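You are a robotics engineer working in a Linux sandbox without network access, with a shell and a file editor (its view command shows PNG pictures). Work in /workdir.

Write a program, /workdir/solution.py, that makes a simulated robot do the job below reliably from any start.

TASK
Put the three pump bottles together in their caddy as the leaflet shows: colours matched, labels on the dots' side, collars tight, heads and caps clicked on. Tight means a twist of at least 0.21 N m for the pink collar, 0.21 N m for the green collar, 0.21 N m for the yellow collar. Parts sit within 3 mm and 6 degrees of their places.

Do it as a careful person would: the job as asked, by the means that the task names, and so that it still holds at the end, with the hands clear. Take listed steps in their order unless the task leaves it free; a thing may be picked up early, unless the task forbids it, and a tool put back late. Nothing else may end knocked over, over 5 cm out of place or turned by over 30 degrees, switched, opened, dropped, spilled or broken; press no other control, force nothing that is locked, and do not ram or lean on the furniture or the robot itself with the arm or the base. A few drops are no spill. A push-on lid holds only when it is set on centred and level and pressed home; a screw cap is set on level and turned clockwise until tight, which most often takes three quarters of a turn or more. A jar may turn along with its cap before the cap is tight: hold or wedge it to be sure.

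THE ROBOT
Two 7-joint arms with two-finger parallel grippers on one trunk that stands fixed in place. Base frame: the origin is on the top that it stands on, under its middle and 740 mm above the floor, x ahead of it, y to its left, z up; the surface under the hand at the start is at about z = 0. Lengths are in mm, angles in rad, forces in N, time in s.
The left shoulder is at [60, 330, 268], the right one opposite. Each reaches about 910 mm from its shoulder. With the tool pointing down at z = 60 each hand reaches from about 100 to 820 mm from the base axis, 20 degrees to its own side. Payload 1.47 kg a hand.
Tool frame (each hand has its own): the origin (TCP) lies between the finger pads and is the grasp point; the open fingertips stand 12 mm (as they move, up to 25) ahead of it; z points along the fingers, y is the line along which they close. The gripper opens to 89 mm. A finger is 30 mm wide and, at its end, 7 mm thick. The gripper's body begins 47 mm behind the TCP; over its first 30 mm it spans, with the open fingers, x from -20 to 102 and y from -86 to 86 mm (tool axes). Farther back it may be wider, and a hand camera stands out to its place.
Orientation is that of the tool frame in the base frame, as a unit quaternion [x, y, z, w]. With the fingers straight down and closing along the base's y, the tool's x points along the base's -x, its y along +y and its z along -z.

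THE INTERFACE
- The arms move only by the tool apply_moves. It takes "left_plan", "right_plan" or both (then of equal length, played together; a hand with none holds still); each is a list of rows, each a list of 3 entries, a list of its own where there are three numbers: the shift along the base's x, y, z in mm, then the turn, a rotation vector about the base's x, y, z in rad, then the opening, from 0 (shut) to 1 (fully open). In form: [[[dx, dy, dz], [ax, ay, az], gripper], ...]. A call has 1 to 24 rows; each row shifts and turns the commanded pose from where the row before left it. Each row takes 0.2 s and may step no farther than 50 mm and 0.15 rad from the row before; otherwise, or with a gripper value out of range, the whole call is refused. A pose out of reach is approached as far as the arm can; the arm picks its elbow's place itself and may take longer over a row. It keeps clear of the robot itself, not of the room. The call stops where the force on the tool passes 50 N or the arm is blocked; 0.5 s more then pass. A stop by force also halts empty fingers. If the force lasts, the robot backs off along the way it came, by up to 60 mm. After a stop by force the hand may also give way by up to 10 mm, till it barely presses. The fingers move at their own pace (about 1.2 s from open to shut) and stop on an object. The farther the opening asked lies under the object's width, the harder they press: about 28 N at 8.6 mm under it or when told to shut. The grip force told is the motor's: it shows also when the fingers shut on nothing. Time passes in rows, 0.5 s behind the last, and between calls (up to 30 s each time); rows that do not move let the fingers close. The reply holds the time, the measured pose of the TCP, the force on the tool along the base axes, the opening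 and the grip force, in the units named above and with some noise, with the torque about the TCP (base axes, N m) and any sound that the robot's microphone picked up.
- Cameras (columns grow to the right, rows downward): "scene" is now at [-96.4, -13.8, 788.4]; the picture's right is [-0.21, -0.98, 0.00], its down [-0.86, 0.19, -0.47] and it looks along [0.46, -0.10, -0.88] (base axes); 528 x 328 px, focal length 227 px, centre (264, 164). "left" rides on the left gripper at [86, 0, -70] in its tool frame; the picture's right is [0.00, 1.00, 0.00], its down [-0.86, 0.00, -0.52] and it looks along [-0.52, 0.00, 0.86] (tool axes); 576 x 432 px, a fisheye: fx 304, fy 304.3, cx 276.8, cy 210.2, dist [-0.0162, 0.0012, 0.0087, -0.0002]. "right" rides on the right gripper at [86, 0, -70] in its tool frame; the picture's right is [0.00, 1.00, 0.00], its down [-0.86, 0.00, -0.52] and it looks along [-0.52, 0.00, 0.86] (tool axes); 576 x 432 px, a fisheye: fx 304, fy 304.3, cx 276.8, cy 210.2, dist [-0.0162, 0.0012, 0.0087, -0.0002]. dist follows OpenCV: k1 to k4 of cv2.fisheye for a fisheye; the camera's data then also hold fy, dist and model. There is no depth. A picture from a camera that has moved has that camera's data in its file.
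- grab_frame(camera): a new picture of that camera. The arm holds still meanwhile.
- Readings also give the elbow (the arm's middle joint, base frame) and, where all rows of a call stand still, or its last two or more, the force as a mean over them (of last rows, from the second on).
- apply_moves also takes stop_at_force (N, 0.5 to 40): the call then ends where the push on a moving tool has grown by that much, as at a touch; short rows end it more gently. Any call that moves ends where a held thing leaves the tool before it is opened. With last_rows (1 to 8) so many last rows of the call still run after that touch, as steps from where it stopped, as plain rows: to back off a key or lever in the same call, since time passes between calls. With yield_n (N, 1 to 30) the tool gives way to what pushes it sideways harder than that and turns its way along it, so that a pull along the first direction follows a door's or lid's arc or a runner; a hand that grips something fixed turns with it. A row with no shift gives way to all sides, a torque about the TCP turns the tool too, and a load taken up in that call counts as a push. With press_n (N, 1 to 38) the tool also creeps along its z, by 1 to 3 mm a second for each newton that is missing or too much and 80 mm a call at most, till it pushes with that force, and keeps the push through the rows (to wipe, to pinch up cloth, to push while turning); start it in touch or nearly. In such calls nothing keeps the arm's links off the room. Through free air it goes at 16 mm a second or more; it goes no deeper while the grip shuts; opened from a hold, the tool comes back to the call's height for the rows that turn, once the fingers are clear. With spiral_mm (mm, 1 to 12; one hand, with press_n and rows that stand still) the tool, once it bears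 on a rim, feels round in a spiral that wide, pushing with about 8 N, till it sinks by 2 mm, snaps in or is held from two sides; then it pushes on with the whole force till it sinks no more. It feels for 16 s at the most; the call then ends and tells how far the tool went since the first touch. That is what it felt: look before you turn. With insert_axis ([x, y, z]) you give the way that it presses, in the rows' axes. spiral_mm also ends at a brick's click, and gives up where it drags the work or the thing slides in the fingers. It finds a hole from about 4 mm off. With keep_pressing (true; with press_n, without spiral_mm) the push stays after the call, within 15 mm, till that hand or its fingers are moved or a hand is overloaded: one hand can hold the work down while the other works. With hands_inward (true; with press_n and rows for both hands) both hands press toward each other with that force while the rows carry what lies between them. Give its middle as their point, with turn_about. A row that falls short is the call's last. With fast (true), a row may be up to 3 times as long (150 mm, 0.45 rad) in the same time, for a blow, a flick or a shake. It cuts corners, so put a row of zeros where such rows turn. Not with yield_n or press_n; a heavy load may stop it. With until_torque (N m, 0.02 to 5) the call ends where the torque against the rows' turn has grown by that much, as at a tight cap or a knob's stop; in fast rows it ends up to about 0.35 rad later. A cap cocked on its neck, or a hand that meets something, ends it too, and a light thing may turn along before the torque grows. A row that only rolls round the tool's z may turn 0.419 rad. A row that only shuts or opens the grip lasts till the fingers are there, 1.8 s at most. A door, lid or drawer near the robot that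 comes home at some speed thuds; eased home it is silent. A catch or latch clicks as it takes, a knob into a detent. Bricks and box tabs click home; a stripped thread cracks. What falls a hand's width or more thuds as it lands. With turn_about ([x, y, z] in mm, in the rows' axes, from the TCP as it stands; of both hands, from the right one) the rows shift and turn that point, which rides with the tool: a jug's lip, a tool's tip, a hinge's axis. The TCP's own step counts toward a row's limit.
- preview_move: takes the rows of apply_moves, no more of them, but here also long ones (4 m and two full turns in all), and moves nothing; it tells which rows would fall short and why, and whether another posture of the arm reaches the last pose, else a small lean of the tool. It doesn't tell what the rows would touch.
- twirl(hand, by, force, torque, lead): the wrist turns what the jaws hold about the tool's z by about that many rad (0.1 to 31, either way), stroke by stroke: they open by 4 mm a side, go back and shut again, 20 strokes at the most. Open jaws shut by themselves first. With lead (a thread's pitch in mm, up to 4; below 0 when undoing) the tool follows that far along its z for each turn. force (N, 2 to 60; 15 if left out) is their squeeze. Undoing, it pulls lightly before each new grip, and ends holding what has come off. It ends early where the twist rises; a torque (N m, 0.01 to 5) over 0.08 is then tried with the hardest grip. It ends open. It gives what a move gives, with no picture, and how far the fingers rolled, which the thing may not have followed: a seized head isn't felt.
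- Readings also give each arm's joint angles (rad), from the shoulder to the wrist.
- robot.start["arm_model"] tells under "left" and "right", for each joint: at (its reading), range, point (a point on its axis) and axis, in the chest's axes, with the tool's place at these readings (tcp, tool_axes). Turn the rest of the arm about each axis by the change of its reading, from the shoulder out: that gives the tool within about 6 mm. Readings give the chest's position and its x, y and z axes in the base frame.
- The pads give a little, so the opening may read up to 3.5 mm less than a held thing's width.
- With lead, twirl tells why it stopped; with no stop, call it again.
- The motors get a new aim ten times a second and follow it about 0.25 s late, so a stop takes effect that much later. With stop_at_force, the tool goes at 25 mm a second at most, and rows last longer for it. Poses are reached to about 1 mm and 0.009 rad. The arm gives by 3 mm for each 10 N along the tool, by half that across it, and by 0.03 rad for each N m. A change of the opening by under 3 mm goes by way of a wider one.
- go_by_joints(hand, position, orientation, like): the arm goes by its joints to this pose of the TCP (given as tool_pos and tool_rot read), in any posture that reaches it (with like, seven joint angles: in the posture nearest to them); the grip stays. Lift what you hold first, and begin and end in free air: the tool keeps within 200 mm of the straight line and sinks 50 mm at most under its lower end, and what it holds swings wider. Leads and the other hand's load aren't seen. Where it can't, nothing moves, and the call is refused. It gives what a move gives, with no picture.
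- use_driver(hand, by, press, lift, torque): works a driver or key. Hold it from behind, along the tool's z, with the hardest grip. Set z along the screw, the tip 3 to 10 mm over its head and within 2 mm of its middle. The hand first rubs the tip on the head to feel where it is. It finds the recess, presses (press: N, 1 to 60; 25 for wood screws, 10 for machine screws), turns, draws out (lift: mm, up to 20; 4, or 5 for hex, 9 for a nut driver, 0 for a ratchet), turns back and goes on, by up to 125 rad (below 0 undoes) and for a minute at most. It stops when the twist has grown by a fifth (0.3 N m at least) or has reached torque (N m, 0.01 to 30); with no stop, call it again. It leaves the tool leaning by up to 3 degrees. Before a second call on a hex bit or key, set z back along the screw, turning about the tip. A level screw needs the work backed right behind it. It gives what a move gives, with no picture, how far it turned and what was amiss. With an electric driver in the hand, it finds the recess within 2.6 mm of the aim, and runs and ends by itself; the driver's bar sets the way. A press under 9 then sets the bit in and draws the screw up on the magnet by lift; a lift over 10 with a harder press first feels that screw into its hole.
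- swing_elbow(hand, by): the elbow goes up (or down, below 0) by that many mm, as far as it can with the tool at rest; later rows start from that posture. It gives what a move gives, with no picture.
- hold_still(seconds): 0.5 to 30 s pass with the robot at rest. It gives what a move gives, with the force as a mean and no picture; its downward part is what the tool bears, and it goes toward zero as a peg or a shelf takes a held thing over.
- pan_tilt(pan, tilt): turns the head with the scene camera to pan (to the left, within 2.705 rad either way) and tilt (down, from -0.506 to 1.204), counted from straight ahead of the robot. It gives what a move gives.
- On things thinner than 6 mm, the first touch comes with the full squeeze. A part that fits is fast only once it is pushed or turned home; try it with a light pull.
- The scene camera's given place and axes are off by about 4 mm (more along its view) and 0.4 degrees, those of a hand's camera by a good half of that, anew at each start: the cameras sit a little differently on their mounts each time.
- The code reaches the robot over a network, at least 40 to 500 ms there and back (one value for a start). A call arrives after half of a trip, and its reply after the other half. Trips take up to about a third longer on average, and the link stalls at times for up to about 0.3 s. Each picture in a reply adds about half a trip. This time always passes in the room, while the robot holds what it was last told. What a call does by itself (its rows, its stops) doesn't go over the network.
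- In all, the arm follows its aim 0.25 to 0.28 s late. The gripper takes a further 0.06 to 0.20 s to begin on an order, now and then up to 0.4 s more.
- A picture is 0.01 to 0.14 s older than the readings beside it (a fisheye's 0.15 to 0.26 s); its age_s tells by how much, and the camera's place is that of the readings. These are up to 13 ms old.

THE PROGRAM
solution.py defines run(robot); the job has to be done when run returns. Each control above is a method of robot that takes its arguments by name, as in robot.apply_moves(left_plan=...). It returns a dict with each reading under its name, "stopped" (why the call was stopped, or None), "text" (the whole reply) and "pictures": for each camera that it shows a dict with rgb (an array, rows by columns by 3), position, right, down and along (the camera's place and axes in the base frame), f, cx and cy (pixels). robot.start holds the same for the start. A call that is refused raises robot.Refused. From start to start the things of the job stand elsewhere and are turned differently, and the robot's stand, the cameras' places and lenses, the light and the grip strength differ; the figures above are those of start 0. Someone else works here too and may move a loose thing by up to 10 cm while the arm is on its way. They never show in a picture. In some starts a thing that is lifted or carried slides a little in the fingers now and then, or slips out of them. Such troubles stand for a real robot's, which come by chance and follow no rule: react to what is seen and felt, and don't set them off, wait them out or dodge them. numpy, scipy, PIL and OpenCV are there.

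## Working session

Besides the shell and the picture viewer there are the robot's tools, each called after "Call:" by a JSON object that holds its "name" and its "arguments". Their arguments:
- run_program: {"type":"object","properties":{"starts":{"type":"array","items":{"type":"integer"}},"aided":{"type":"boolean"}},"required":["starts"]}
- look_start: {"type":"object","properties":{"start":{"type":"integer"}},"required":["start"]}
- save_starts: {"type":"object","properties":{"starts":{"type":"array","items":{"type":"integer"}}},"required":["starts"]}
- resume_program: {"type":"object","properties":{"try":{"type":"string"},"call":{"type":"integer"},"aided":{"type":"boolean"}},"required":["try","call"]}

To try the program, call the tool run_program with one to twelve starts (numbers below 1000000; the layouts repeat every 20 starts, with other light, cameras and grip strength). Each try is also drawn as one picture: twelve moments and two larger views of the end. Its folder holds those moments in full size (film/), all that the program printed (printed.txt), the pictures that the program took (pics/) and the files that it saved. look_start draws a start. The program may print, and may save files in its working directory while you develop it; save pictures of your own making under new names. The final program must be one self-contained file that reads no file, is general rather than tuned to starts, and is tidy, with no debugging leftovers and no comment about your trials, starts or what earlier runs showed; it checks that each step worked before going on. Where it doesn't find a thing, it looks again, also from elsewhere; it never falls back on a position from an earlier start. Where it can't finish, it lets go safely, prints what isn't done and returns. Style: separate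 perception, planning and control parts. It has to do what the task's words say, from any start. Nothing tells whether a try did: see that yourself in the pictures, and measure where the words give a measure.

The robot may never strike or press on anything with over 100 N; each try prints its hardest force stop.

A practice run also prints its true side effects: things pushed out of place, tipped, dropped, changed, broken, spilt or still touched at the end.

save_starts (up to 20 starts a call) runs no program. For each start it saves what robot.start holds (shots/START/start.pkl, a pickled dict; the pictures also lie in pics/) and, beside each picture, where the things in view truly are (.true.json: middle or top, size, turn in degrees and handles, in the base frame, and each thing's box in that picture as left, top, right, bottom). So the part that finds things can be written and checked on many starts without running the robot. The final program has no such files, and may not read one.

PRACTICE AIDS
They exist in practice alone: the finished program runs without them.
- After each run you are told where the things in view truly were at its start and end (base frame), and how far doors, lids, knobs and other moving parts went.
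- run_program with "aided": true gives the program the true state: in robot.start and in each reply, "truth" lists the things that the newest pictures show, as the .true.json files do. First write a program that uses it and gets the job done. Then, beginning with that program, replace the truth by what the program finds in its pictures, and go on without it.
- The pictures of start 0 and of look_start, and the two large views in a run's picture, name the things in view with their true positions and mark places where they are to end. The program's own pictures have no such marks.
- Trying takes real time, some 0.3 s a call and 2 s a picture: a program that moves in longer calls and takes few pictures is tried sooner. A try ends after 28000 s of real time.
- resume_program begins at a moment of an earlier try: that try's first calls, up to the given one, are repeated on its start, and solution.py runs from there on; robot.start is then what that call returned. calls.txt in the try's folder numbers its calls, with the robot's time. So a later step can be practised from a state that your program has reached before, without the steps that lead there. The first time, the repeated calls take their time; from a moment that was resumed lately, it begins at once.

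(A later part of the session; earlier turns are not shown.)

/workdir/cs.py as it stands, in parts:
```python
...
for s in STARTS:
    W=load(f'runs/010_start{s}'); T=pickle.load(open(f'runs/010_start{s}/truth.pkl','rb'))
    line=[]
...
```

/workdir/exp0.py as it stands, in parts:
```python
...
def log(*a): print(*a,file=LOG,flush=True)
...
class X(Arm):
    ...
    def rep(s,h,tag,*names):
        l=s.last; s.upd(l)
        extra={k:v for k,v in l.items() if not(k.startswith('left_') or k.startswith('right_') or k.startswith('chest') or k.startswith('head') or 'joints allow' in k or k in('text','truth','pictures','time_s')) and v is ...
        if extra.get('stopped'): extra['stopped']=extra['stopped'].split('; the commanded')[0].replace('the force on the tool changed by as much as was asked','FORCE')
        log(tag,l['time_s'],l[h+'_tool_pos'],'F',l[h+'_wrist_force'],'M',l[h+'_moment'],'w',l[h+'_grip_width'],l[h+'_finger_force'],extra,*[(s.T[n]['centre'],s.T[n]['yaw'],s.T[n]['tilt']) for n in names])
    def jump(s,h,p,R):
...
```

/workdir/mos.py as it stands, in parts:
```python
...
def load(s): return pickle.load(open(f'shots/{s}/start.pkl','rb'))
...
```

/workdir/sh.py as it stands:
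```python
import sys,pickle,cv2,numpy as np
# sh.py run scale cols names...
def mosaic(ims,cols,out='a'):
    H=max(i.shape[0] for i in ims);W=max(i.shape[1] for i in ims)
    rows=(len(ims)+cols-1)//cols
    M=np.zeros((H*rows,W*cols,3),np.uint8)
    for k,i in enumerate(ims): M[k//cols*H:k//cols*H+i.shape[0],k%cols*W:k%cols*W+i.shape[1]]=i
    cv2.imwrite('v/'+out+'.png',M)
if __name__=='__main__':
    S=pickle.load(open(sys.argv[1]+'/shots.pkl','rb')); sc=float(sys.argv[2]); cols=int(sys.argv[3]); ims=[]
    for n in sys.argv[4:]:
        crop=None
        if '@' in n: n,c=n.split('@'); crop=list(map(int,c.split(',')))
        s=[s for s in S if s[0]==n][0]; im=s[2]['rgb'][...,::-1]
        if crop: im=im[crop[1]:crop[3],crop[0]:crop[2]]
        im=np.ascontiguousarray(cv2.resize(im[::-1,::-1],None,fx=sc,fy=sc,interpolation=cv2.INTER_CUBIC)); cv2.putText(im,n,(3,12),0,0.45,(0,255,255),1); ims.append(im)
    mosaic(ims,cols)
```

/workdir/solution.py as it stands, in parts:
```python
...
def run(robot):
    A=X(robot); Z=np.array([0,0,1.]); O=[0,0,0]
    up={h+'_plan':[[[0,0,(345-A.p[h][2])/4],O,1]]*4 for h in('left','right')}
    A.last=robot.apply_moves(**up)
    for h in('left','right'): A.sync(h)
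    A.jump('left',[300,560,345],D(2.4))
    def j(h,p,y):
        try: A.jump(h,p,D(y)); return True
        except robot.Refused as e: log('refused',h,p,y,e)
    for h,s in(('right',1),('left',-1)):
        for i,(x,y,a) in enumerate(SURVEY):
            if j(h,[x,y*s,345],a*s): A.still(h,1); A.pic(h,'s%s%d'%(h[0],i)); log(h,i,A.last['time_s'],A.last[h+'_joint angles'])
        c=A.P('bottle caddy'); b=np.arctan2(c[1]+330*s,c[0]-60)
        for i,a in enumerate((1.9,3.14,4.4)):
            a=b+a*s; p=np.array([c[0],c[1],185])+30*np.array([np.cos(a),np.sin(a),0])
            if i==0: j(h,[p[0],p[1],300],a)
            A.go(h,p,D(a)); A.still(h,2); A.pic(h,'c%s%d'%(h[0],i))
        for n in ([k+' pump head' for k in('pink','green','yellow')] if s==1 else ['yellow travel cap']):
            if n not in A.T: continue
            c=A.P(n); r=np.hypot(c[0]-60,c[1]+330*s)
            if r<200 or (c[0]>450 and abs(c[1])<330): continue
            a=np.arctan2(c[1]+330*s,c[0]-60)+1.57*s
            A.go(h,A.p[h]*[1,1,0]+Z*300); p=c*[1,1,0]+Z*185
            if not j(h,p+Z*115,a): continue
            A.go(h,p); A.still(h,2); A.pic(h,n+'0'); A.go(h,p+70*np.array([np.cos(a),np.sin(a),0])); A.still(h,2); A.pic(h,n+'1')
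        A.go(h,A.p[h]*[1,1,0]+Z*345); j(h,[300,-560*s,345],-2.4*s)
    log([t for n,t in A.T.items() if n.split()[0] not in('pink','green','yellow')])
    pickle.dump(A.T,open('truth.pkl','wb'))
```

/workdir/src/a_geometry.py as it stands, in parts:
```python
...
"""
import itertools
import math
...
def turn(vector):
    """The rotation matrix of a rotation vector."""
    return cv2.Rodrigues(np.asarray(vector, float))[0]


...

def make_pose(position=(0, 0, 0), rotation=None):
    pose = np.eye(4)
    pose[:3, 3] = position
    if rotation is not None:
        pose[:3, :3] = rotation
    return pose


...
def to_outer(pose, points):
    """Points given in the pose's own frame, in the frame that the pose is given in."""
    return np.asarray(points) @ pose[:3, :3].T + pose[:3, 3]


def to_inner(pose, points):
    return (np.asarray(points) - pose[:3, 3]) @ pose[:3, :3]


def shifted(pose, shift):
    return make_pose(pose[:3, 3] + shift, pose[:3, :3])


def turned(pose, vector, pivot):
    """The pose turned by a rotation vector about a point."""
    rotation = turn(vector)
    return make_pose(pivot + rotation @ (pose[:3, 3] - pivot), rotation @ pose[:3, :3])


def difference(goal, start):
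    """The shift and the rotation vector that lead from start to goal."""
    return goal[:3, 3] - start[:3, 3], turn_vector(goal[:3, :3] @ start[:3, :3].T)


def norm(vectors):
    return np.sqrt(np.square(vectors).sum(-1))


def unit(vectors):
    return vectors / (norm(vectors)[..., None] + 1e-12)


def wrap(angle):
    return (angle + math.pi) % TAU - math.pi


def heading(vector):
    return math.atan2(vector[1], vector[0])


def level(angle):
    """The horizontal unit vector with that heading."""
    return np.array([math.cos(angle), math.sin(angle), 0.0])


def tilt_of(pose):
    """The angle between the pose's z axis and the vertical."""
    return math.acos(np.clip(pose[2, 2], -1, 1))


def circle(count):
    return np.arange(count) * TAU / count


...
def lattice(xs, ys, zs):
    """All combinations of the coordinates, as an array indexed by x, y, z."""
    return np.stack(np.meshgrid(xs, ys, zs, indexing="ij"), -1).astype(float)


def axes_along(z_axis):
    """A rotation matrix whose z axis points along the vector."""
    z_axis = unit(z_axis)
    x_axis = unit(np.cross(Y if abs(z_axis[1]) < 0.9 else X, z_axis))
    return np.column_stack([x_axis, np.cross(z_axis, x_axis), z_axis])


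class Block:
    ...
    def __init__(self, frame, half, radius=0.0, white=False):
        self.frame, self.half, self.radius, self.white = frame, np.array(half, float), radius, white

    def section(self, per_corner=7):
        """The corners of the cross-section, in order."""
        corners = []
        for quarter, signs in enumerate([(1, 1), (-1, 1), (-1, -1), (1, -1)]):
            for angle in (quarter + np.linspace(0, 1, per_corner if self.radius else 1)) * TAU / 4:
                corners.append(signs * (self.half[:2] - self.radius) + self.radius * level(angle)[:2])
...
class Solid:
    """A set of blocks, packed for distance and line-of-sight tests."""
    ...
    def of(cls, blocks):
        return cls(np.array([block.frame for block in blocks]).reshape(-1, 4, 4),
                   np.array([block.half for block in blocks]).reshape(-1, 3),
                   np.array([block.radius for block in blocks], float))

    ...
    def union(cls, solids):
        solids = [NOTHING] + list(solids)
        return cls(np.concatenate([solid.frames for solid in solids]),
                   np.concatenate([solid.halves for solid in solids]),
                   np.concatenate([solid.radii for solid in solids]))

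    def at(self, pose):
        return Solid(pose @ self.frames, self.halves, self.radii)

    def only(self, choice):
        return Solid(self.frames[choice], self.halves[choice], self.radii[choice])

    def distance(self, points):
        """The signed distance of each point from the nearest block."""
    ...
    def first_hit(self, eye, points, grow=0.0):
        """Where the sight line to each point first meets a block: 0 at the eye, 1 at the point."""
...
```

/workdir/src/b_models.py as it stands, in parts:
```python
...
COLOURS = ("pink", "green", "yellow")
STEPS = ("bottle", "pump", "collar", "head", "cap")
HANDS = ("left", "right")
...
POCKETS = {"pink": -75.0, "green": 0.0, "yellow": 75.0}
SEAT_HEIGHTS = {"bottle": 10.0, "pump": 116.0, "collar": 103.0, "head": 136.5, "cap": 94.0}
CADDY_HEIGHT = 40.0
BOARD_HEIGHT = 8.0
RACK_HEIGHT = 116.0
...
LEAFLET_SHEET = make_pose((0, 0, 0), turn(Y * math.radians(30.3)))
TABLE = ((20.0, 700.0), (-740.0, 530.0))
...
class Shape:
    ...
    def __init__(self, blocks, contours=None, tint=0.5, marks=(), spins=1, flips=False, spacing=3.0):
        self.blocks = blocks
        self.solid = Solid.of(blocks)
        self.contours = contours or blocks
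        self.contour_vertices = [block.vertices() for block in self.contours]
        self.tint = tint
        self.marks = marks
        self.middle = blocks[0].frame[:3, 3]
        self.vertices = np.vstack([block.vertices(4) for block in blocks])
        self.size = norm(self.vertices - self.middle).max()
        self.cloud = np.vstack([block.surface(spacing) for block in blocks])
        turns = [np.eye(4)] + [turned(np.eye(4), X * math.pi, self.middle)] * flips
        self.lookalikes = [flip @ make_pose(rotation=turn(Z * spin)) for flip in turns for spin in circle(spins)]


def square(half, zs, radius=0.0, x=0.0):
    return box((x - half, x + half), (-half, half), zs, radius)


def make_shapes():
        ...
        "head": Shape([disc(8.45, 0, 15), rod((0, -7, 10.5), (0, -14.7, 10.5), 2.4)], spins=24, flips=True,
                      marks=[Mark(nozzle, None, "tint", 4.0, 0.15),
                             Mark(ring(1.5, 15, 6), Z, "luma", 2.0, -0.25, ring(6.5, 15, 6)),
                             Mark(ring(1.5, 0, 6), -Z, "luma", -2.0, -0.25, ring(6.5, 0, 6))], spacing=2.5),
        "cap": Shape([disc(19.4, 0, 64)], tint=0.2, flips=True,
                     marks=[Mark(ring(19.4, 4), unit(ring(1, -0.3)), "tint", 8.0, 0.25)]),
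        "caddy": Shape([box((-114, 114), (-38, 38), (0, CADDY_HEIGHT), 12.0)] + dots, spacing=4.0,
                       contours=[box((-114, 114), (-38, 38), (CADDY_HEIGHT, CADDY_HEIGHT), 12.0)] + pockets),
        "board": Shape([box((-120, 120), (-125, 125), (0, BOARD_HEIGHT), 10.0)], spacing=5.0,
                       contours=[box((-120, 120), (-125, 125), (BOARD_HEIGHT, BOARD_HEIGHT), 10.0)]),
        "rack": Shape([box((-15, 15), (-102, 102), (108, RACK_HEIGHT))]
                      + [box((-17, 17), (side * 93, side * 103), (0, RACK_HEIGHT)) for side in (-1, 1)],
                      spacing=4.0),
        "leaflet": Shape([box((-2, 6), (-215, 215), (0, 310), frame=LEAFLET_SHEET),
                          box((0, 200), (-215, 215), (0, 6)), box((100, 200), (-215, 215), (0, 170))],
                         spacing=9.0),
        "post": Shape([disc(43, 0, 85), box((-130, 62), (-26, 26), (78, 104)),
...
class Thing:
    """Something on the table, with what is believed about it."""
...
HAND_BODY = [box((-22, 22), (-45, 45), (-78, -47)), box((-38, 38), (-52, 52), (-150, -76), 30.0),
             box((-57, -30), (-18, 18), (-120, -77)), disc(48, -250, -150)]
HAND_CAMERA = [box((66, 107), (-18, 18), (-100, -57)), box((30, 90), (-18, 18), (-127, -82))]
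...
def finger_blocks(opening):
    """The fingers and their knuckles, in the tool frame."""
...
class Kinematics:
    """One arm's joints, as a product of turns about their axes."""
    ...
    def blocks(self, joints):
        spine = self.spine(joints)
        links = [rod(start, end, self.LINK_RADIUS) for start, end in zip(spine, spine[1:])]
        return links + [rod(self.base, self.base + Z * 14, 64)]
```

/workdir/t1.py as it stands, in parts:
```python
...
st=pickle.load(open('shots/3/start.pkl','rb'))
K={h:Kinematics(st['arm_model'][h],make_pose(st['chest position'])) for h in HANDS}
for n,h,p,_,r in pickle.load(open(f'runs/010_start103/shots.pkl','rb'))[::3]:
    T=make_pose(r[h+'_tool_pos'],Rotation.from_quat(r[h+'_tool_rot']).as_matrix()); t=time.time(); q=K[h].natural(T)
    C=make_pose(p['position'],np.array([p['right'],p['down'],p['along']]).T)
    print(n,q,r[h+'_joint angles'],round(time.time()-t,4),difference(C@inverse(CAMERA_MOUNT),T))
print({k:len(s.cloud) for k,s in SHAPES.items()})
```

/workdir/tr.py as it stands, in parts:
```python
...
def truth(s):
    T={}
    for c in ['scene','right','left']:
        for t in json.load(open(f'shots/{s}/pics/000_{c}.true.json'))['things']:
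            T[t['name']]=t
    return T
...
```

```bash
cd /workdir && cat > src/c_perception.py <<'E'


# ======================================================================================
# Perception
# ======================================================================================

LOG_LEVELS = np.log(np.arange(256) + 10.0).astype(np.float32)
EDGE_BIAS = 0.4  # px by which a coloured outline shows inside its true place
EDGE_NOISE = 0.45  # px
GOOD_FIT = 0.55  # share of an outline that must lie on edges in the pictures

# What is expected of a pose: it is near the anchor, with these spreads of shift and turn along the axes.
Prior = namedtuple("Prior", "anchor axes spread")
Edges = namedtuple("Edges", "points normals offsets expected")


def layer(logs, name):
    """Brightness or the strength of a colour, from log RGB values relative to the table's."""
    if name == "luma":
        return logs.mean(-1)
    red, blue = logs[..., 0] - logs[..., 1], logs[..., 2] - logs[..., 1]
    if name == "pink":
        return np.maximum(0.88 * red + 0.47 * blue, 0)
    if name == "green":
        return np.maximum(-0.9 * red - 0.2 * blue, 0)
    if name == "yellow":
        return np.maximum(-0.9 * blue - 1.35 * abs(red), 0)
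    return np.clip(0.55 * red - 0.83 * blue, 0, 0.25)


class Camera:
    """What is learnt about a hand's camera: how it sits on its mount, and the table's colour in it."""

    def __init__(self):
        self.offset = np.eye(4)
        self.table = np.zeros(3, np.float32)


class View:
    """A picture from a hand's camera, with the robot's shape when it was taken."""

    def __init__(self, picture, camera, robot_solid, number):
        self.image = np.ascontiguousarray(picture["rgb"], np.uint8)
        self.camera, self.robot_solid, self.number = camera, robot_solid, number
        axes = np.column_stack([picture["right"], picture["down"], picture["along"]])
        self.told_pose = make_pose(picture["position"], Rotation.from_matrix(axes).as_matrix())
        self.focal = np.array([picture["f"], picture["fy"]])
        self.centre = np.array([picture["cx"], picture["cy"]])
        self.distortion = np.append(np.asarray(picture["dist"])[::-1], 1.0)

    @property
    def pose(self):
        return self.told_pose @ self.camera.offset

    @property
    def eye(self):
        return self.pose[:3, 3]

    def project(self, points):
        """The pixels of the points, and which of them fall into the usable part of the picture."""
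        local = to_inner(self.pose, points)
        radius = np.hypot(local[..., 0], local[..., 1]) + 1e-9
        angle = np.arctan2(radius, local[..., 2])
        scale = angle * np.polyval(self.distortion, np.minimum(angle, 1.3) ** 2) / radius
        pixels = local[..., :2] * scale[..., None] * self.focal + self.centre
        inside = (abs(pixels - [288, 193]) < [282, 187]).all(-1) & (angle < 1.0)
        return pixels, inside

    def rays(self, pixels):
        flat = (pixels - self.centre) / self.focal
        radius = norm(flat) + 1e-9
        angle = radius
        for _ in range(5):
            angle = radius / np.polyval(self.distortion, angle ** 2)
        local = np.concatenate([flat * (np.sin(angle) / radius)[..., None], np.cos(angle)[..., None]], -1)
        return local @ self.pose[:3, :3].T

    def colours(self, pixels):
        """RGB values at a two-dimensional array of pixels."""
        return cv2.remap(self.image, pixels.astype(np.float32), None, cv2.INTER_LINEAR)

    def layer(self, name, colours=None):
        return layer(LOG_LEVELS[self.image if colours is None else colours] - self.camera.table, name)

    def free_pixels(self, solid):
        """A coarse mask of the pixels that do not show the solid."""
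        height, width = self.image.shape[:2]
        columns, rows = np.meshgrid(np.arange(4, width, 8), np.arange(4, height, 8))
        ends = self.eye + self.rays(np.column_stack([columns.ravel(), rows.ravel()]))
        free = np.isinf(solid.first_hit(self.eye, ends, 2.0)).reshape(rows.shape)
        return cv2.resize(free.astype(np.float32), (width, height))

    def cover(self, things):
        """A mask of the pixels that the things take up."""
        mask = np.zeros(self.image.shape[:2], np.uint8)
        for thing in things:
            for block in thing.shape.blocks:
                pixels, inside = self.project(to_outer(thing.pose, block.corners))
                if inside.any():
                    cv2.fillConvexPoly(mask, cv2.convexHull(pixels.round().astype(np.int32)), 1)
        return cv2.dilate(mask, np.ones((5, 5), np.uint8)) > 0


def vote(evidence, points, doubt=0.6):
    """The weighted mean of image values at the points, over (view, values, weights) triples."""
    total, weight = np.zeros(points.shape[:-1]), np.full(points.shape[:-1], doubt)
    for view, values, weights in evidence:
        pixels, inside = view.project(points)
        columns, rows = (pixels[inside] + 0.5).astype(int).T
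        total[inside] += values[rows, columns] * weights[rows, columns]
        weight[inside] += weights[rows, columns]
    return total / weight


def peaks(scores, count, spacing):
    """The indices of the highest local maxima."""
    indices = np.argwhere(scores >= ndimage.maximum_filter(scores, spacing))
    return [tuple(index) for index in indices[np.argsort(-scores[tuple(indices.T)])[:count]]]


def table_grid(step, z):
    (near, far), (right, left) = TABLE
    return lattice(np.arange(near, far, step), np.arange(right, left, step), [z])[:, :, 0]


# ---- Outlines and edges --------------------------------------------------------------

def outline(thing, view):
    """Points on the thing's outline, their outward normals, and which of them are white on colour."""
    shape, eye = thing.shape, to_inner(thing.pose, view.eye)
    axes = axes_along(shape.middle - eye)
    step = np.clip(shape.size * view.focal[0] / norm(shape.middle - eye) / 16, 1.5, 5)
    points, tangents, white = [], [], []
    for index, (block, vertices) in enumerate(zip(shape.contours, shape.contour_vertices)):
        flat = (vertices - eye) @ axes
        flat = flat[:, :2] / np.maximum(flat[:, 2:], 20) * view.focal[0]
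        starts = cv2.convexHull(flat.astype(np.float32), returnPoints=False)[:, 0]
        ends = np.roll(starts, -1)
        lengths = norm(flat[ends] - flat[starts]) + 1e-9
        marks = np.arange(0, lengths.sum(), step)
        sides = np.minimum(np.searchsorted(lengths.cumsum(), marks, "right"), len(starts) - 1)
        along = vertices[ends[sides]] - vertices[starts[sides]]
        found = vertices[ends[sides]] - along * ((lengths.cumsum()[sides] - marks) / lengths[sides])[:, None]
        keep = np.ones(len(found), bool)
        if shape.contours is shape.blocks and len(shape.blocks) > 1:
            others = shape.solid.only([not other.white and other is not block for other in shape.blocks])
            hits = others.first_hit(eye, found, -0.8 if block.white else 0.6)
            keep = np.isfinite(hits) & (hits > 0.999) if block.white else np.isinf(hits)
        points.append(found[keep])
        tangents.append(along[keep])
        white.append(np.full(keep.sum(), block.white))
    points = np.vstack(points)
    normals = unit(np.cross(np.vstack(tangents), points - eye))
    return to_outer(thing.pose, points), normals @ thing.pose[:3, :3].T, np.concatenate(white)


def find_edges(thing, view, others, twins, reach):
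    """Looks for the thing's outline within reach (px) of where it is expected.

    Points behind other things are left out, and so are those that stand against things of the same colour.
    The normals come back scaled to px per mm, the offsets in px.
    """
    points, normals, white = outline(thing, view)
    eye = view.eye
    pixels, usable = view.project(points)
    usable &= others.first_hit(eye, points, 0.5) > 1
    usable &= view.robot_solid.first_hit(eye, points, 0.5) > 1
    usable &= white | np.isinf(twins.first_hit(eye, points, 0.8))
    points, normals, white, pixels = points[usable], normals[usable], white[usable], pixels[usable]
    if not len(points):
        return Edges(points, normals, np.zeros(0), 0)
    scale = view.focal[0] / norm(points - eye)
    outward = view.project(points + normals / scale[:, None])[0] - pixels
    steps = np.arange(-reach - 4, reach + 4.1, 0.5)
    colours = view.colours(pixels[:, None] + steps[:, None] * outward[:, None])
    if thing.colour:
        values = view.layer(thing.colour, colours) * np.where(white, -0.6, 1)[:, None]
        contrast = (values[:, 3:-13] + values[:, 5:-11] - values[:, 11:-5] - values[:, 13:-3]) / 2
        least = 0.35 * thing.shape.tint * np.where(white, 0.4, 1)
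    else:
        values = view.layer("luma", colours)
        contrast, least = abs(values[:, 6:-10] - values[:, 10:-6]), 0.07
    best = (contrast * (1 - 0.4 * (steps[8:-8] / reach) ** 2)).argmax(1)
    rows = np.arange(len(points))
    window = colours[rows[:, None], best[:, None] + np.arange(2, 15)].astype(float)
    inner, outer = window[:, :2].mean(1), window[:, -2:].mean(1)
    step = inner - outer
    share = ((window - outer[:, None]) * step[:, None]).sum(2) / (norm(step)[:, None] ** 2 + 1e-6)
    fine = (np.clip(share, -0.2, 1.2)[:, 1:-1].sum(1) - 5.5) * 0.5
    found = (contrast[rows, best] > least) & (abs(fine) < 1.6) & (norm(step) > 7)
    offsets = steps[best + 8] + fine + (EDGE_BIAS * ~white if thing.colour else 0)
    return Edges(points[found], (normals * scale[:, None])[found], offsets[found], len(points))


def edge_slopes(edges, pivot):
    """How the edges' places change with a shift and a turn about the pivot."""
    return np.hstack([edges.normals, np.cross(edges.points - pivot, edges.normals)])


def robust_step(slopes, offsets, weights, stiffness, pull, tolerance):
    """Weighted least squares with a prior, giving way to outliers."""
    step = np.zeros(len(pull))
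    for _ in range(4):
        weighted = slopes.T * weights / (1 + ((offsets - slopes @ step) / tolerance) ** 2) ** 2
        step = np.linalg.solve(weighted @ slopes + stiffness, weighted @ offsets + stiffness @ pull)
    return step


def loose_prior(pose, shift=15.0, angle=0.3):
    return Prior(pose, np.eye(3), [shift] * 3 + [angle] * 3)


def upright_prior(pose, shift=15.0, lean=0.002):
    return Prior(pose, np.eye(3), [shift, shift, 0.1, lean, lean, 0.3])


# ---- Candidate poses -----------------------------------------------------------------

def trial_rotations(kind):
    """Ways that a part may stand, lean or lie, grouped by tilt."""
    spins = circle(24)[:6] if kind == "bottle" else [0]
    groups = [[turn(Z * spin) for spin in spins]]
    for tilts in ([90], [25, 47, 68]):
        groups.append([turn(Z * way) @ turn(Y * math.radians(tilt)) for tilt in tilts for way in circle(24)])
    return groups


def template(shape, step):
    """Points inside and just outside the coloured blocks, relative to the middle, with their weights."""
    solid = shape.solid.only([not block.white for block in shape.blocks])
    span = np.arange(-80, 80, step)
    points = lattice(span, span, span).reshape(-1, 3)
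    distances = solid.distance(points + shape.middle)
    pick = np.random.default_rng(0).permutation
    core = pick(points[(distances < -1) & (distances > -3 * step)])[:120]
    shell = pick(points[(distances > step) & (distances < 2.6 * step)])[:120]
    return np.vstack([core, shell]), np.repeat([1 / len(core), -0.7 / len(shell)], [len(core), len(shell)])


def match_template(evidence, thing, place, supports):
    """The best poses near a place, one for each group of tilts, from where the colour fills space."""
    shape = thing.shape
    step, roam = (4.0, 7) if shape.size > 30 and thing.kind != "pump" else (2.5, 5)
    points, weights = template(shape, step)
    reach = math.ceil(norm(points).max() / step) + 1
    trials = [[(rotation, support - ((shape.vertices - shape.middle) @ rotation[2]).min())
               for rotation in group for support in supports(rotation)] for group in trial_rotations(thing.kind)]
    heights = [height for group in trials for _, height in group]
    span = np.arange(-reach - roam, reach + roam + 1) * step
    levels = np.arange(min(heights) - reach * step, max(heights) + (reach + 1) * step, step)
    volume = vote(evidence, lattice(place[0] + span, place[1] + span, levels))
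    strides = np.array(volume.strides) // volume.itemsize
    shifts = lattice(np.arange(-roam, roam + 1), np.arange(-roam, roam + 1), [0]).reshape(-1, 3)
    bases = ((shifts + [reach + roam, reach + roam, 0]) @ strides).astype(int)
    matches = []
    for group in filter(None, trials):
        best = []
        for rotation, height in group:
            cells = np.round((points @ rotation.T + (height - levels[0]) * Z) / step).astype(int) @ strides
            scores = volume.ravel()[bases[:, None] + cells] @ weights
            middle = [place[0], place[1], height] + shifts[scores.argmax()] * step
            best.append((scores.max(), make_pose(middle - rotation @ shape.middle, rotation)))
        matches.append(max(best, key=lambda match: match[0]))
    return matches


def triangulate_features(views):
    """Points in space at which the pictures show the same small pattern."""
    detector, matcher = cv2.SIFT_create(700, contrastThreshold=0.02), cv2.BFMatcher()
    features = []
    for view in views:
        spots, codes = detector.detectAndCompute(cv2.cvtColor(view.image, cv2.COLOR_RGB2GRAY), None)
        if len(spots) > 10:
            features.append((view.eye, view.rays(np.array([spot.pt for spot in spots])), codes))
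    points = [np.zeros((0, 3))]
    for (eye_a, rays_a, codes_a), (eye_b, rays_b, codes_b) in itertools.combinations(features, 2):
        pairs = [(first.queryIdx, first.trainIdx) for first, second in matcher.knnMatch(codes_a, codes_b, 2)
                 if first.distance < 0.8 * second.distance]
        if not pairs:
            continue
        a, b = rays_a[[pair[0] for pair in pairs]], rays_b[[pair[1] for pair in pairs]]
        across = np.cross(a, b)
        range_a = (np.cross(eye_b - eye_a, b) * across).sum(1) / (norm(across) ** 2 + 1e-9)
        gap = abs(unit(across) @ (eye_b - eye_a))
        points.append((eye_a + a * range_a[:, None])[(gap < 4) & (range_a > 100) & (norm(across) > 0.15)])
    return np.vstack(points)


# ---- The scene -----------------------------------------------------------------------

class Scene:
    """Everything on the table, kept up to date from the hand cameras' pictures."""

    def __init__(self):
        self.cameras = {hand: Camera() for hand in HANDS}
        self.views = []
        self.view_count = 0
        self.caddy = Thing("caddy")
        self.parts = {(kind, colour): Thing(kind, colour) for kind in STEPS for colour in COLOURS}
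        self.boards = []
        self.leaflet, self.rack = Thing("leaflet"), Thing("rack")
        self.post = Thing("post", pose=np.eye(4))

    def add_view(self, hand, picture, robot_solid):
        view = View(picture, self.cameras[hand], robot_solid, self.view_count)
        self.views = self.views[-44:] + [view]
        self.view_count += 1
        return view

    def things(self, without=()):
        """All things whose place is known, except the boards."""
        things = [self.caddy, self.leaflet, self.rack, self.post, *self.parts.values()]
        return [thing for thing in things if thing.pose is not None and thing not in without]

    def moved(self, thing, pose):
        """Notes that the earlier pictures no longer hold for the thing."""
        thing.pose, thing.since = pose, self.view_count

    def seat(self, part):
        """The part's pose in the finished set."""
        return self.caddy.pose @ make_pose((POCKETS[part.colour], 0, SEAT_HEIGHTS[part.kind]))

    def views_of(self, thing, count=6):
        """The nearest pictures that show the thing where it is now."""
        middle = thing.middle
        views = [view for view in self.views if view.number >= thing.since and view.project(middle)[1]]
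        return sorted(views, key=lambda view: norm(view.eye - middle))[:count]

    def supports(self, place):
        """The heights of the surfaces on which something near the place may rest."""
        heights = [0.0]
        if any(board.solid.distance(place[None] * [1, 1, 0])[0] < 30 for board in self.boards):
            heights.append(BOARD_HEIGHT)
        if self.caddy.pose is not None and self.caddy.solid.distance(place[None] * [1, 1, 0])[0] < 5:
            heights += [SEAT_HEIGHTS["bottle"], CADDY_HEIGHT]
        return heights

    # -- Fitting outlines to edges

    def edges(self, thing, views, reach):
        others = [other for other in self.things([thing]) if other.kind != "cap" or other.colour == thing.colour]
        twins = Solid.union(other.solid for other in others if thing.colour and other.colour == thing.colour)
        solid = Solid.union(other.solid for other in others)
        return [find_edges(thing, view, solid, twins, reach) for view in views]

    def fit(self, jobs, reaches, calibrate=False):
        """Moves things, and if asked the cameras too, till their outlines lie on edges in the pictures.

        Each job is a thing with its views and its prior.
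        """
        cameras = list(self.cameras.values()) if calibrate else []
        size = 6 * (len(jobs) + len(cameras))
        for reach in reaches:
            stiffness, pull, rows = np.zeros((size, size)), np.zeros(size), []
            for index, (thing, views, prior) in enumerate(jobs):
                own = slice(6 * index, 6 * index + 6)
                axes = np.kron(np.eye(2), prior.axes)
                stiffness[own, own] = axes / np.square(prior.spread) @ axes.T
                pull[own] = np.concatenate([to_outer(prior.anchor, thing.shape.middle) - thing.middle,
                                            difference(prior.anchor, thing.pose)[1]])
                for view, edges in zip(views, self.edges(thing, views, reach)):
                    slopes = np.zeros((len(edges.offsets), size))
                    slopes[:, own] = edge_slopes(edges, thing.middle)
                    if calibrate:
                        start = 6 * (len(jobs) + cameras.index(view.camera))
                        to_camera = np.kron(np.eye(2), view.pose[:3, :3])
                        slopes[:, start:start + 6] = -edge_slopes(edges, view.eye) @ to_camera
                    weight = min(1, thing.shape.size ** 0.5 * 4 / max(edges.expected, 1)) / EDGE_NOISE ** 2
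                    rows.append((slopes, edges.offsets, np.full(len(slopes), weight)))
            for index, camera in enumerate(cameras, len(jobs)):
                own = slice(6 * index, 6 * index + 6)
                stiffness[own, own] = np.diag(np.repeat([3.0, 0.005], 3) ** -2)
                pull[own] = np.concatenate(difference(np.eye(4), camera.offset))
            if not rows:
                return
            step = robust_step(*map(np.concatenate, zip(*rows)), stiffness, pull, 0.5 + reach / 2).reshape(-1, 6)
            for (thing, _, _), change in zip(jobs, step):
                thing.pose = shifted(turned(thing.pose, change[3:], thing.middle), change[:3])
            for camera, change in zip(cameras, step[len(jobs):]):
                camera.offset = camera.offset @ make_pose(change[:3], turn(change[3:]))

    def quality(self, thing, views):
        """The share of the thing's visible outline that lies on edges in the pictures."""
        edges = self.edges(thing, views, 3)
        on_edge = sum(np.exp(-(each.offsets / 1.3) ** 2).sum() for each in edges)
        return on_edge / (sum(each.expected for each in edges) + 5)

    def mark_score(self, thing, pose, views):
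        """How well the pictures show labels, nozzles, rims and holes where this pose puts them."""
        others = Solid.union(other.solid for other in self.things([thing]))
        body = thing.shape.solid.only([0]).at(pose)
        score = 0.0
        for mark in thing.shape.marks:
            name = thing.colour if mark.layer == "tint" else mark.layer
            points = to_outer(pose, mark.points)
            total, weight = 0.0, 0.1
            for view in views:
                pixels, seen = view.project(points)
                towards = view.eye - points
                if mark.normals is None:
                    weights = np.isinf(body.first_hit(view.eye, points, 1.5)) * 1.0
                else:
                    weights = np.maximum((mark.normals @ pose[:3, :3].T * unit(towards)).sum(1) - 0.2, 0)
                weights *= seen * (250 / norm(towards)) ** 2
                if not weights.any():
                    continue
                weights *= Solid.union([others, view.robot_solid]).first_hit(view.eye, points) > 1
                values = view.layer(name, view.colours(pixels[None]))[0]
                if mark.reference is not None:
                    reference = view.project(to_outer(pose, mark.reference))[0]
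                    values = values - view.layer(name, view.colours(reference[None]))[0]
                total += (weights * np.clip(values - mark.threshold, -0.25, 0.25)).mean()
                weight += weights.mean()
            score += mark.gain * total / weight
        return score

    def choose_lookalike(self, thing, views):
        """Turns the thing to the one among its like poses that its marks speak for; gives their score."""
        poses = [thing.pose @ lookalike for lookalike in thing.shape.lookalikes]
        scores = [self.mark_score(thing, pose, views) for pose in poses]
        thing.pose = poses[np.argmax(scores)]
        return max(scores)

    def resting_heights(self, thing, place, rotation):
        """The heights at which the part's lowest point may be; an upright pump can only hang."""
        if thing.kind == "pump" and rotation[2, 2] > 0.95:
            return [RACK_HEIGHT + thing.shape.vertices[:, 2].min()]
        return self.supports(place)

    def resting_prior(self, thing):
        """The prior for a part that stands or lies flat on a surface, if it nearly does."""
        shape, rotation = thing.shape, thing.pose[:3, :3]
        up = rotation[2]
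        lying_round = thing.kind != "bottle" and abs(up[2]) < 0.7
        flat = unit(up * [1, 1, 0]) if lying_round else np.round(up / abs(up).max() * 0.51)
        correction = np.cross(rotation @ flat, Z)
        if norm(correction) > max(0.05, 1.8 / shape.size):
            return None
        pose = turned(thing.pose, correction, thing.middle)
        solid_vertices = shape.blocks[0].corners if thing.kind == "head" else shape.vertices
        bottom = to_outer(pose, solid_vertices)[:, 2].min()
        drop = min((height - bottom for height in self.resting_heights(thing, thing.middle, rotation)), key=abs)
        if abs(drop) > 2.5:
            return None
        along = unit(pose[:3, 2] * [1, 1, 0]) if lying_round else X
        axes = np.column_stack([along, np.cross(Z, along), Z])
        return Prior(shifted(pose, Z * drop), axes, [15, 15, 0.1, 0.3 if lying_round else 0.002, 0.002, 0.3])

    def refine(self, part, reaches=(5, 3, 2)):
        """Fits a loose part to the pictures that show it; gives the quality of the fit."""
        views = self.views_of(part)
        self.fit([(part, views, loose_prior(part.pose))], reaches)
        part.marks = self.choose_lookalike(part, views)
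        self.fit([(part, views, loose_prior(part.pose))], (2, 2))
        prior = self.resting_prior(part)
        if prior:
            part.pose = prior.anchor
            self.fit([(part, views, prior)], (2, 2))
        return self.quality(part, views)

    # -- Finding things

    def evidence(self, thing, views):
        """For each view, where it shows the thing's colour and how much each pixel counts."""
        known = [other for other in self.things([thing]) if other.kind not in ("leaflet", "post")]
        twins = [other for other in known if other.colour == thing.colour]
        big = [other.solid for other in self.things() if other.kind in ("leaflet", "post")]
        triples = []
        for view in views:
            values = np.clip(view.layer(thing.colour) / thing.shape.tint * 3 - 0.9, 0, 1)
            weights = view.free_pixels(Solid.union([view.robot_solid, *big])) * ~view.cover(twins)
            triples.append((view, values, weights * np.where(view.cover(known), 0.3 + 0.7 * values, 1)))
        return triples

    def candidate_places(self, thing, evidence, near):
        """The places at which the pictures agree most on a patch of the thing's colour and size."""
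        heights = {"bottle": [25], "cap": [25], "pump": [124, 8]}.get(thing.kind, [11])
        radius = {"bottle": 22, "cap": 17, "collar": 13}.get(thing.kind, 7) / 4
        found = []
        for height in heights + [CADDY_HEIGHT + 10] * (near is not None):
            grid = table_grid(4, height)
            votes = vote(evidence, grid)
            scores = ndimage.gaussian_filter(votes, radius / 2)
            scores -= 0.6 * ndimage.gaussian_filter(votes, radius * 1.8)
            if near is not None:
                scores *= 1 / (1 + (norm((grid - near)[..., :2]) / 400) ** 2)
            found += [(scores[index], grid[index]) for index in peaks(scores, 3, 9)]
        found.sort(key=lambda entry: -entry[0])
        return [place for score, place in found[:3] if score > max(0.08, 0.5 * found[0][0])]

    def find(self, part, near=None):
        """Searches the pictures that still hold for the part; gives the quality of the best fit."""
        part.pose = None
        views = [view for view in self.views if view.number >= part.since][-16:]
        evidence = self.evidence(part, views)
        matches = []
        for place in self.candidate_places(part, evidence, near):
            shown = [triple for triple in evidence if triple[0].project(place)[1]]
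            matches += match_template(shown, part, place,
                                      lambda rotation: self.resting_heights(part, place, rotation))
        matches.sort(key=lambda match: -match[0])
        results = [(0.0, 0.0, None)]
        for score, pose in matches[:5]:
            if score > 0.7 * matches[0][0]:
                part.pose = pose
                quality = self.refine(part, (6, 4, 3, 2))
                bonus = 0.04 * (self.resting_prior(part) is not None) + 0.05 * part.marks
                results.append((quality + bonus, quality, part.pose))
        _, quality, pose = max(results, key=lambda result: result[0])
        part.pose = pose if quality > 0.35 else None
        return quality

    def learn_table_colour(self):
        grid = table_grid(12, 0).reshape(-1, 3)
        for camera in self.cameras.values():
            logs = []
            for view in (view for view in self.views if view.camera is camera):
                pixels, seen = view.project(grid)
                seen &= view.robot_solid.first_hit(view.eye, grid) > 1
                logs.append(LOG_LEVELS[view.colours(pixels[None])[0][seen]])
            logs = np.vstack(logs)
            camera.table = np.median(logs - logs[:, 1:2], 0) + np.median(logs[:, 1])

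    def find_leaflet(self):
        """Finds the leaning sheet from its print: the plane that holds most of the raised features."""
        points = triangulate_features(self.views)
        points = points[(points[:, 2] > 25) & (points[:, 2] < 275) & (abs(points[:, 0] - 550) < 250)]
        feet = points - points[:, 2:] * LEAFLET_SHEET[:3, 2] / LEAFLET_SHEET[2, 2]
        best, best_angle = feet[:0], 0.0
        for angle in np.arange(-0.3, 0.3, 0.01):
            depths = feet @ level(angle)
            for depth in np.arange(300, 700, 3):
                if (abs(depths - depth) < 5).sum() > len(best):
                    best, best_angle = feet[abs(depths - depth) < 5], angle
        if len(best) >= 15:
            axes = turn(Z * best_angle)
            depths, sides = (best @ axes)[:, :2].T
            sides = max((sides[(sides >= start) & (sides < start + 420)] for start in sides), key=len)
            middle = [np.median(depths), (sides.min() + sides.max()) / 2, 0]
            self.leaflet.pose = make_pose(axes @ middle, axes)

    def find_caddy(self):
        """Finds the caddy by the rims of its three pockets, then the side that has the dots."""
        caddy = self.caddy
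        views = [view for view in self.views if view.number >= caddy.since][-16:]
        evidence = []
        for view in views:
            luma = view.layer("luma")
            detail = np.clip(luma - cv2.GaussianBlur(luma, (0, 0), 6), -0.2, 0.2)
            evidence.append((view, detail, view.free_pixels(view.robot_solid)))
        grid = table_grid(2.5, CADDY_HEIGHT)
        relief = vote(evidence, grid, 1.5).astype(np.float32)
        span = np.arange(-44, 45) * 2.5
        pockets = Solid.of(caddy.shape.contours[1:])
        scores = []
        for angle in circle(72)[:36]:
            flat = lattice(span, span, [CADDY_HEIGHT]).reshape(-1, 3) @ turn(Z * angle)
            inside = Solid(pockets.frames, pockets.halves + Z * 50, pockets.radii).distance(flat)
            kernel = (np.sign(inside) * (abs(inside) < 6)).reshape(len(span), -1)
            scores.append(cv2.filter2D(relief, -1, kernel - (kernel != 0) * kernel.sum() / abs(kernel).sum()))
        results = []
        for index, row, column in peaks(np.array(scores), 3, 9):
            caddy.pose = make_pose(grid[row, column] * [1, 1, 0], turn(Z * circle(72)[index]))
            views = self.views_of(caddy, 8)
            self.fit([(caddy, views, upright_prior(caddy.pose))], (6, 4, 3))
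            results.append((self.quality(caddy, views), caddy.pose))
        quality, pose = max(results, key=lambda result: result[0])
        caddy.pose = pose
        return quality

    def dots_score(self, pose):
        """How strongly the pictures show the three dots where this pose of the caddy puts them."""
        score = 0.0
        for colour, x in POCKETS.items():
            dot = to_outer(pose, [[x, -38, 20]])
            others = Solid.union(part.solid for part in self.things([self.caddy]))
            total, weight = 0.0, 0.1
            for view in self.views_of(self.caddy, 20):
                pixels, seen = view.project(dot)
                facing = -pose[:3, 1] @ unit(view.eye - dot[0]) - 0.2
                if seen[0] and facing > 0 and Solid.union([others, view.robot_solid]).first_hit(view.eye, dot) > 1:
                    total += facing * (min(view.layer(colour, view.colours(pixels[None]))[0, 0], 0.3) - 0.1)
                    weight += facing
            score += total / weight
        return score

    def orient_caddy(self):
        """Turns the caddy's frame so that the dots face its -y; gives the lead over the other way."""
        poses = [self.caddy.pose, self.caddy.pose @ make_pose(rotation=turn(Z * math.pi))]
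        scores = [self.dots_score(pose) for pose in poses]
        self.caddy.pose = poses[np.argmax(scores)]
        return abs(scores[0] - scores[1])

    def find_boards(self):
        self.boards = []
        wood = Thing("board", "wood")
        grid = table_grid(5, BOARD_HEIGHT)
        votes = vote(self.evidence(wood, self.views), grid)
        scores = ndimage.uniform_filter(votes, 49, mode="constant")
        for index in peaks(scores, 2, 60):
            if scores[index] > 0.35:
                board = Thing("board", "wood", make_pose(grid[index] * [1, 1, 0]))
                self.fit([(board, self.views_of(board, 8), upright_prior(board.pose))], (14, 10, 7, 5, 3, 2))
                self.boards.append(board)

    def find_rack(self):
        """The rack is where the pumps hang."""
        pumps = [self.parts["pump", colour] for colour in COLOURS]
        feet = np.array([pump.pose[:3, 3] * [1, 1, 0] for pump in pumps if pump.pose is not None])
        if len(feet) == len(pumps):
            along = np.linalg.svd(feet - feet.mean(0))[2][0]
            self.rack.pose = make_pose(feet.mean(0), turn(Z * (heading(along) + math.pi / 2)))

    def calibrate(self):
        """Learns how the cameras sit on their mounts from the caddy and the parts that rest flat."""
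        jobs = [(self.caddy, self.views_of(self.caddy, 24), upright_prior(self.caddy.pose))]
        for part in self.parts.values():
            prior = part.pose is not None and part.kind in ("bottle", "collar") and self.resting_prior(part)
            if prior:
                jobs.append((part, self.views_of(part, 10), prior))
        self.fit(jobs, (5, 3, 2, 2), calibrate=True)
E
python3 - <<'E'
import re
p='/workdir/src/a_geometry.py'; s=open(p).read()
s=s.replace("""radius, white

    def section""","""radius, white

    @functools.cached_property
    def corners(self):
        return self.vertices(4)

    def section""").replace("import itertools","import functools\nimport itertools")
open(p,'w').write(s)
p='/workdir/src/b_models.py'; s=open(p).read()
s=s.replace("np.vstack([block.vertices(4) for block in blocks])","np.vstack([block.corners for block in blocks])")
s=s.replace("BOARD_HEIGHT), 10.0)], spacing=5.0,","BOARD_HEIGHT), 10.0)], tint=0.17, spacing=5.0,")
open(p,'w').write(s)
E
cat > off.py <<'E'
import pickle,time,sys,os
os.environ['OPENBLAS_NUM_THREADS']='1'
exec(''.join(open('/workdir/src/'+f).read() for f in sorted(os.listdir('/workdir/src')) if f[0] in 'abcd' and f.endswith('.py')))
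cv2.setNumThreads(1)
from sh import mosaic
np.set_printoptions(precision=2,suppress=True,linewidth=200)
STARTS=(100,101,103,104,105,106,110,111,112,113,117,119)
_st=pickle.load(open('/workdir/shots/3/start.pkl','rb'))
KIN={h:Kinematics(_st['arm_model'][h],make_pose(_st['chest position'])) for h in HANDS}
TN={'bottle':'bottle','pump':'pump','collar':'collar','head':'pump head','cap':'travel cap'}
def rsolid(r,hand,p):
    S=[]
    for h in HANDS:
        T=make_pose(r[h+'_tool_pos'],Rotation.from_quat(r[h+'_tool_rot']).as_matrix())
        S+=[Solid.of(finger_blocks(r[h+'_grip_width'])+(HAND_BODY+HAND_CAMERA if h!=hand else [])).at(T),Solid.of(KIN[h].blocks(np.array(r[h+'_joint angles'])))]
    return Solid.union(S)
def addv(sc,shots,f):
    for n,h,p,_,r in shots:
        if f(n): v=sc.add_view(h,p,rsolid(r,h,p)); v.name=n
def tcentre(th):
    c={'bottle':[0,0,53],'pump':[0,0,-33.5],'collar':[0,0,9],'head':[0,-3,7.5],'cap':[0,0,32],'caddy':[0,0,20]}[th.kind]; return to_outer(th.pose,c)
def err(th,T):
    t=T.get((th.colour+' '+TN[th.kind]) if th.colour else 'bottle caddy')
    if th.pose is None: return 'LOST',True
    e=tcentre(th)-t['centre']; tl=np.degrees(tilt_of(th.pose))-t['tilt']; y=np.degrees(wrap(heading(th.pose[:3,0])-np.radians(t['yaw']))) if th.kind in('bottle','head','caddy') and t['tilt']<5 else 0
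    return f'{e} tilt {t["tilt"]}{tl:+.0f} yaw{y:+.0f}',(norm(e)>2.2 or abs(tl)>5 or abs(y)>(12 if th.kind=='head' else 3))
def draw(th,v,sc,px=300,reach=3,pad=14):
    P=outline(th,v)[0]; uv=v.project(P)[0]; c=(uv.max(0)+uv.min(0))/2; k=px/(np.ptp(uv,axis=0).max()+pad); A=np.array([[k,0,px/2-k*c[0]],[0,k,px/2-k*c[1]]])
    im=cv2.warpAffine(np.clip(v.image[...,::-1]*1.4,0,255).astype(np.uint8),A,(px,px),flags=cv2.INTER_CUBIC)
    f=lambda uv,col:[cv2.circle(im,(int(round(p[0])),int(round(p[1]))),1,col,-1) for p in uv@A[:,:2].T+A[:,2]]
    f(uv,(255,255,0)); e=sc.edges(th,[v],reach)[0]
    if len(e.offsets): f(v.project(e.points+e.normals/norm(e.normals)[:,None]**2*e.offsets[:,None])[0],(0,0,255))
    cv2.putText(im,f'{th.name} {getattr(v,"name",v.number)}',(3,12),0,.45,(0,255,255)); return im
E
cat > t2.py <<'E'
from off import *
for s in map(int,sys.argv[1:]):
    shots=pickle.load(open(f'runs/010_start{s}/shots.pkl','rb')); T=pickle.load(open(f'runs/010_start{s}/truth.pkl','rb'))
    sc=Scene(); addv(sc,shots,lambda n:n[:2] in('sr','sl')); t=time.time()
    sc.learn_table_colour(); sc.find_leaflet(); t1=time.time()
    L=T.get('bottle leaflet'); print('==',s,'leaflet',None if sc.leaflet.pose is None else (to_outer(sc.leaflet.pose,[100,0,0])[:2],round(np.degrees(heading(sc.leaflet.pose[:3,0]))-90)),L and (L['centre'][:2],L['yaw']),f'{t1-t:.1f}s')
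    q=sc.find_caddy(); sc.calibrate(); m=sc.orient_caddy(); t2=time.time(); print(' caddy q %.2f %.2f dots %.2f'%(q,sc.quality(sc.caddy,sc.views_of(sc.caddy,8)),m),err(sc.caddy,T)[0],f'{t2-t1:.1f}s')
    sc.find_boards(); print(' boards',[(b.pose[:2,3].round(),round(np.degrees(heading(b.pose[:3,0]))-90)) for b in sc.boards],[T[n]['centre'][:2] for n in('bottle board','pump board') if n in T],f'{time.time()-t2:.1f}s')
    qs=[];t=time.time()
    for k in('bottle','pump','cap','collar','head'):
        for c in COLOURS:
            p=sc.parts[k,c]; q=sc.find(p); e,bad=err(p,T); qs.append(q)
            if bad: print('   ',p.name,'q %.2f'%q,e)
        if k=='pump': sc.find_rack()
    print(' q',np.array(qs),f'{time.time()-t:.1f}s')
    c0=[np.concatenate(difference(c.offset,np.eye(4)))*[1,1,1,1e3,1e3,1e3] for c in sc.cameras.values()]
    addv(sc,shots,lambda n:n[:2] in('cr','cl')); sc.calibrate()
    c1=[np.concatenate(difference(c.offset,np.eye(4)))*[1,1,1,1e3,1e3,1e3] for c in sc.cameras.values()]
    print(' cal',np.ravel(c1).round(1),'\n  d',(np.ravel(c1)-np.ravel(c0)).round(1))
    addv(sc,shots,lambda n:n[:2] not in('cr','cl','sr','sl')); pickle.dump(sc,open(f'/tmp/sc{s}.pkl','wb'))
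E
python3 t2.py 103 100
```

```text
== 103 leaflet (array([ 564.68, -139.4 ]), -93) ([566.0, -137.0], -92.0) 2.1s
 caddy q 0.68 0.87 dots 0.76 [ 0.71 -0.06 -0.06] tilt 0+0 yaw-0 1.2s
 boards [(array([325., 141.]), -90), (array([ 302., -451.]), -83)] [] 0.4s
    pink cap q 0.73 [ 1.49  0.26 -2.8 ] tilt 0+179 yaw+0
    pink collar q 0.67 [ 0.23  0.97 -1.32] tilt 0+6 yaw+0
    pink head q 0.69 [ 0.68  0.37 -2.95] tilt 0+9 yaw+2
 q [0.66 0.58 0.78 0.4  0.51 0.49 0.73 0.81 0.52 0.67 0.75 0.77 0.69 0.67 0.65] 13.7s
 cal [ 0.7  1.3 -3.3 -8.6 -1.6  1.7  0.3 -1.9 -0.5 -2.7 -0.4  1.6] 
  d [-1.5 -2.   1.2 -2.9  2.5  3.1  0.4 -2.3  0.  -4.9 -0.7 -1.4]
== 100 leaflet (array([ 618.61, -111.92]), -86) ([619.0, -129.0], -87.0) 1.6s
 caddy q 0.37 0.90 dots 0.55 [ 1.1   0.77 -0.61] tilt 0+0 yaw+0 0.9s
 boards [(array([ 360., -389.]), -90), (array([364., 175.]), -90)] [[362.0, 173.0], [360.0, -391.0]] 0.3s
    pink cap q 0.84 [ 1.98 -0.89 -3.36] tilt 0+179 yaw+0
    green cap q 0.85 [ 0.69  0.28 -2.61] tilt 0+178 yaw+0
    yellow cap q 0.75 [ 1.68 -0.81 -0.23] tilt 0+180 yaw+0
    pink head q 0.74 [ 0.45  0.2  -0.49] tilt 0+7 yaw-5
    green head q 0.69 [ 1.99  0.63 -0.99] tilt 0+97 yaw-121
 q [0.7  0.82 0.76 0.51 0.49 0.52 0.84 0.85 0.75 0.77 0.78 0.88 0.74 0.69 0.77] 11.0s
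 cal [-2.2  3.   1.   1.9 -0.2 -4.4  0.8  1.6  2.3 -3.1  0.8  1.5] 
  d [-0.7  0.4 -0.3  0.7  0.6  1.3  0.8 -1.7  0.1 -3.6 -1.6 -1.5]
```

```bash
cd /workdir && cat > t3.py <<'E'
from off import *
ims=[]
for s in(100,103):
    sc=pickle.load(open(f'/tmp/sc{s}.pkl','rb'))
    for v in sc.views_of(sc.caddy,4)[::2]: ims.append(draw(sc.caddy,v,sc,600))
mosaic(ims,2,'b')
ims=[]
for s in(100,103):
    sc=pickle.load(open(f'/tmp/sc{s}.pkl','rb'))
    for k,c in(('cap','yellow'),('cap','pink'),('cap','green'),('pump','pink')):
        p=sc.parts[k,c]; sc.refine(p)
        for v in sc.views_of(p,3): ims.append(draw(p,v,sc,250))
mosaic(ims,6)
E
python3 t3.py
```

```text
(no output)
```

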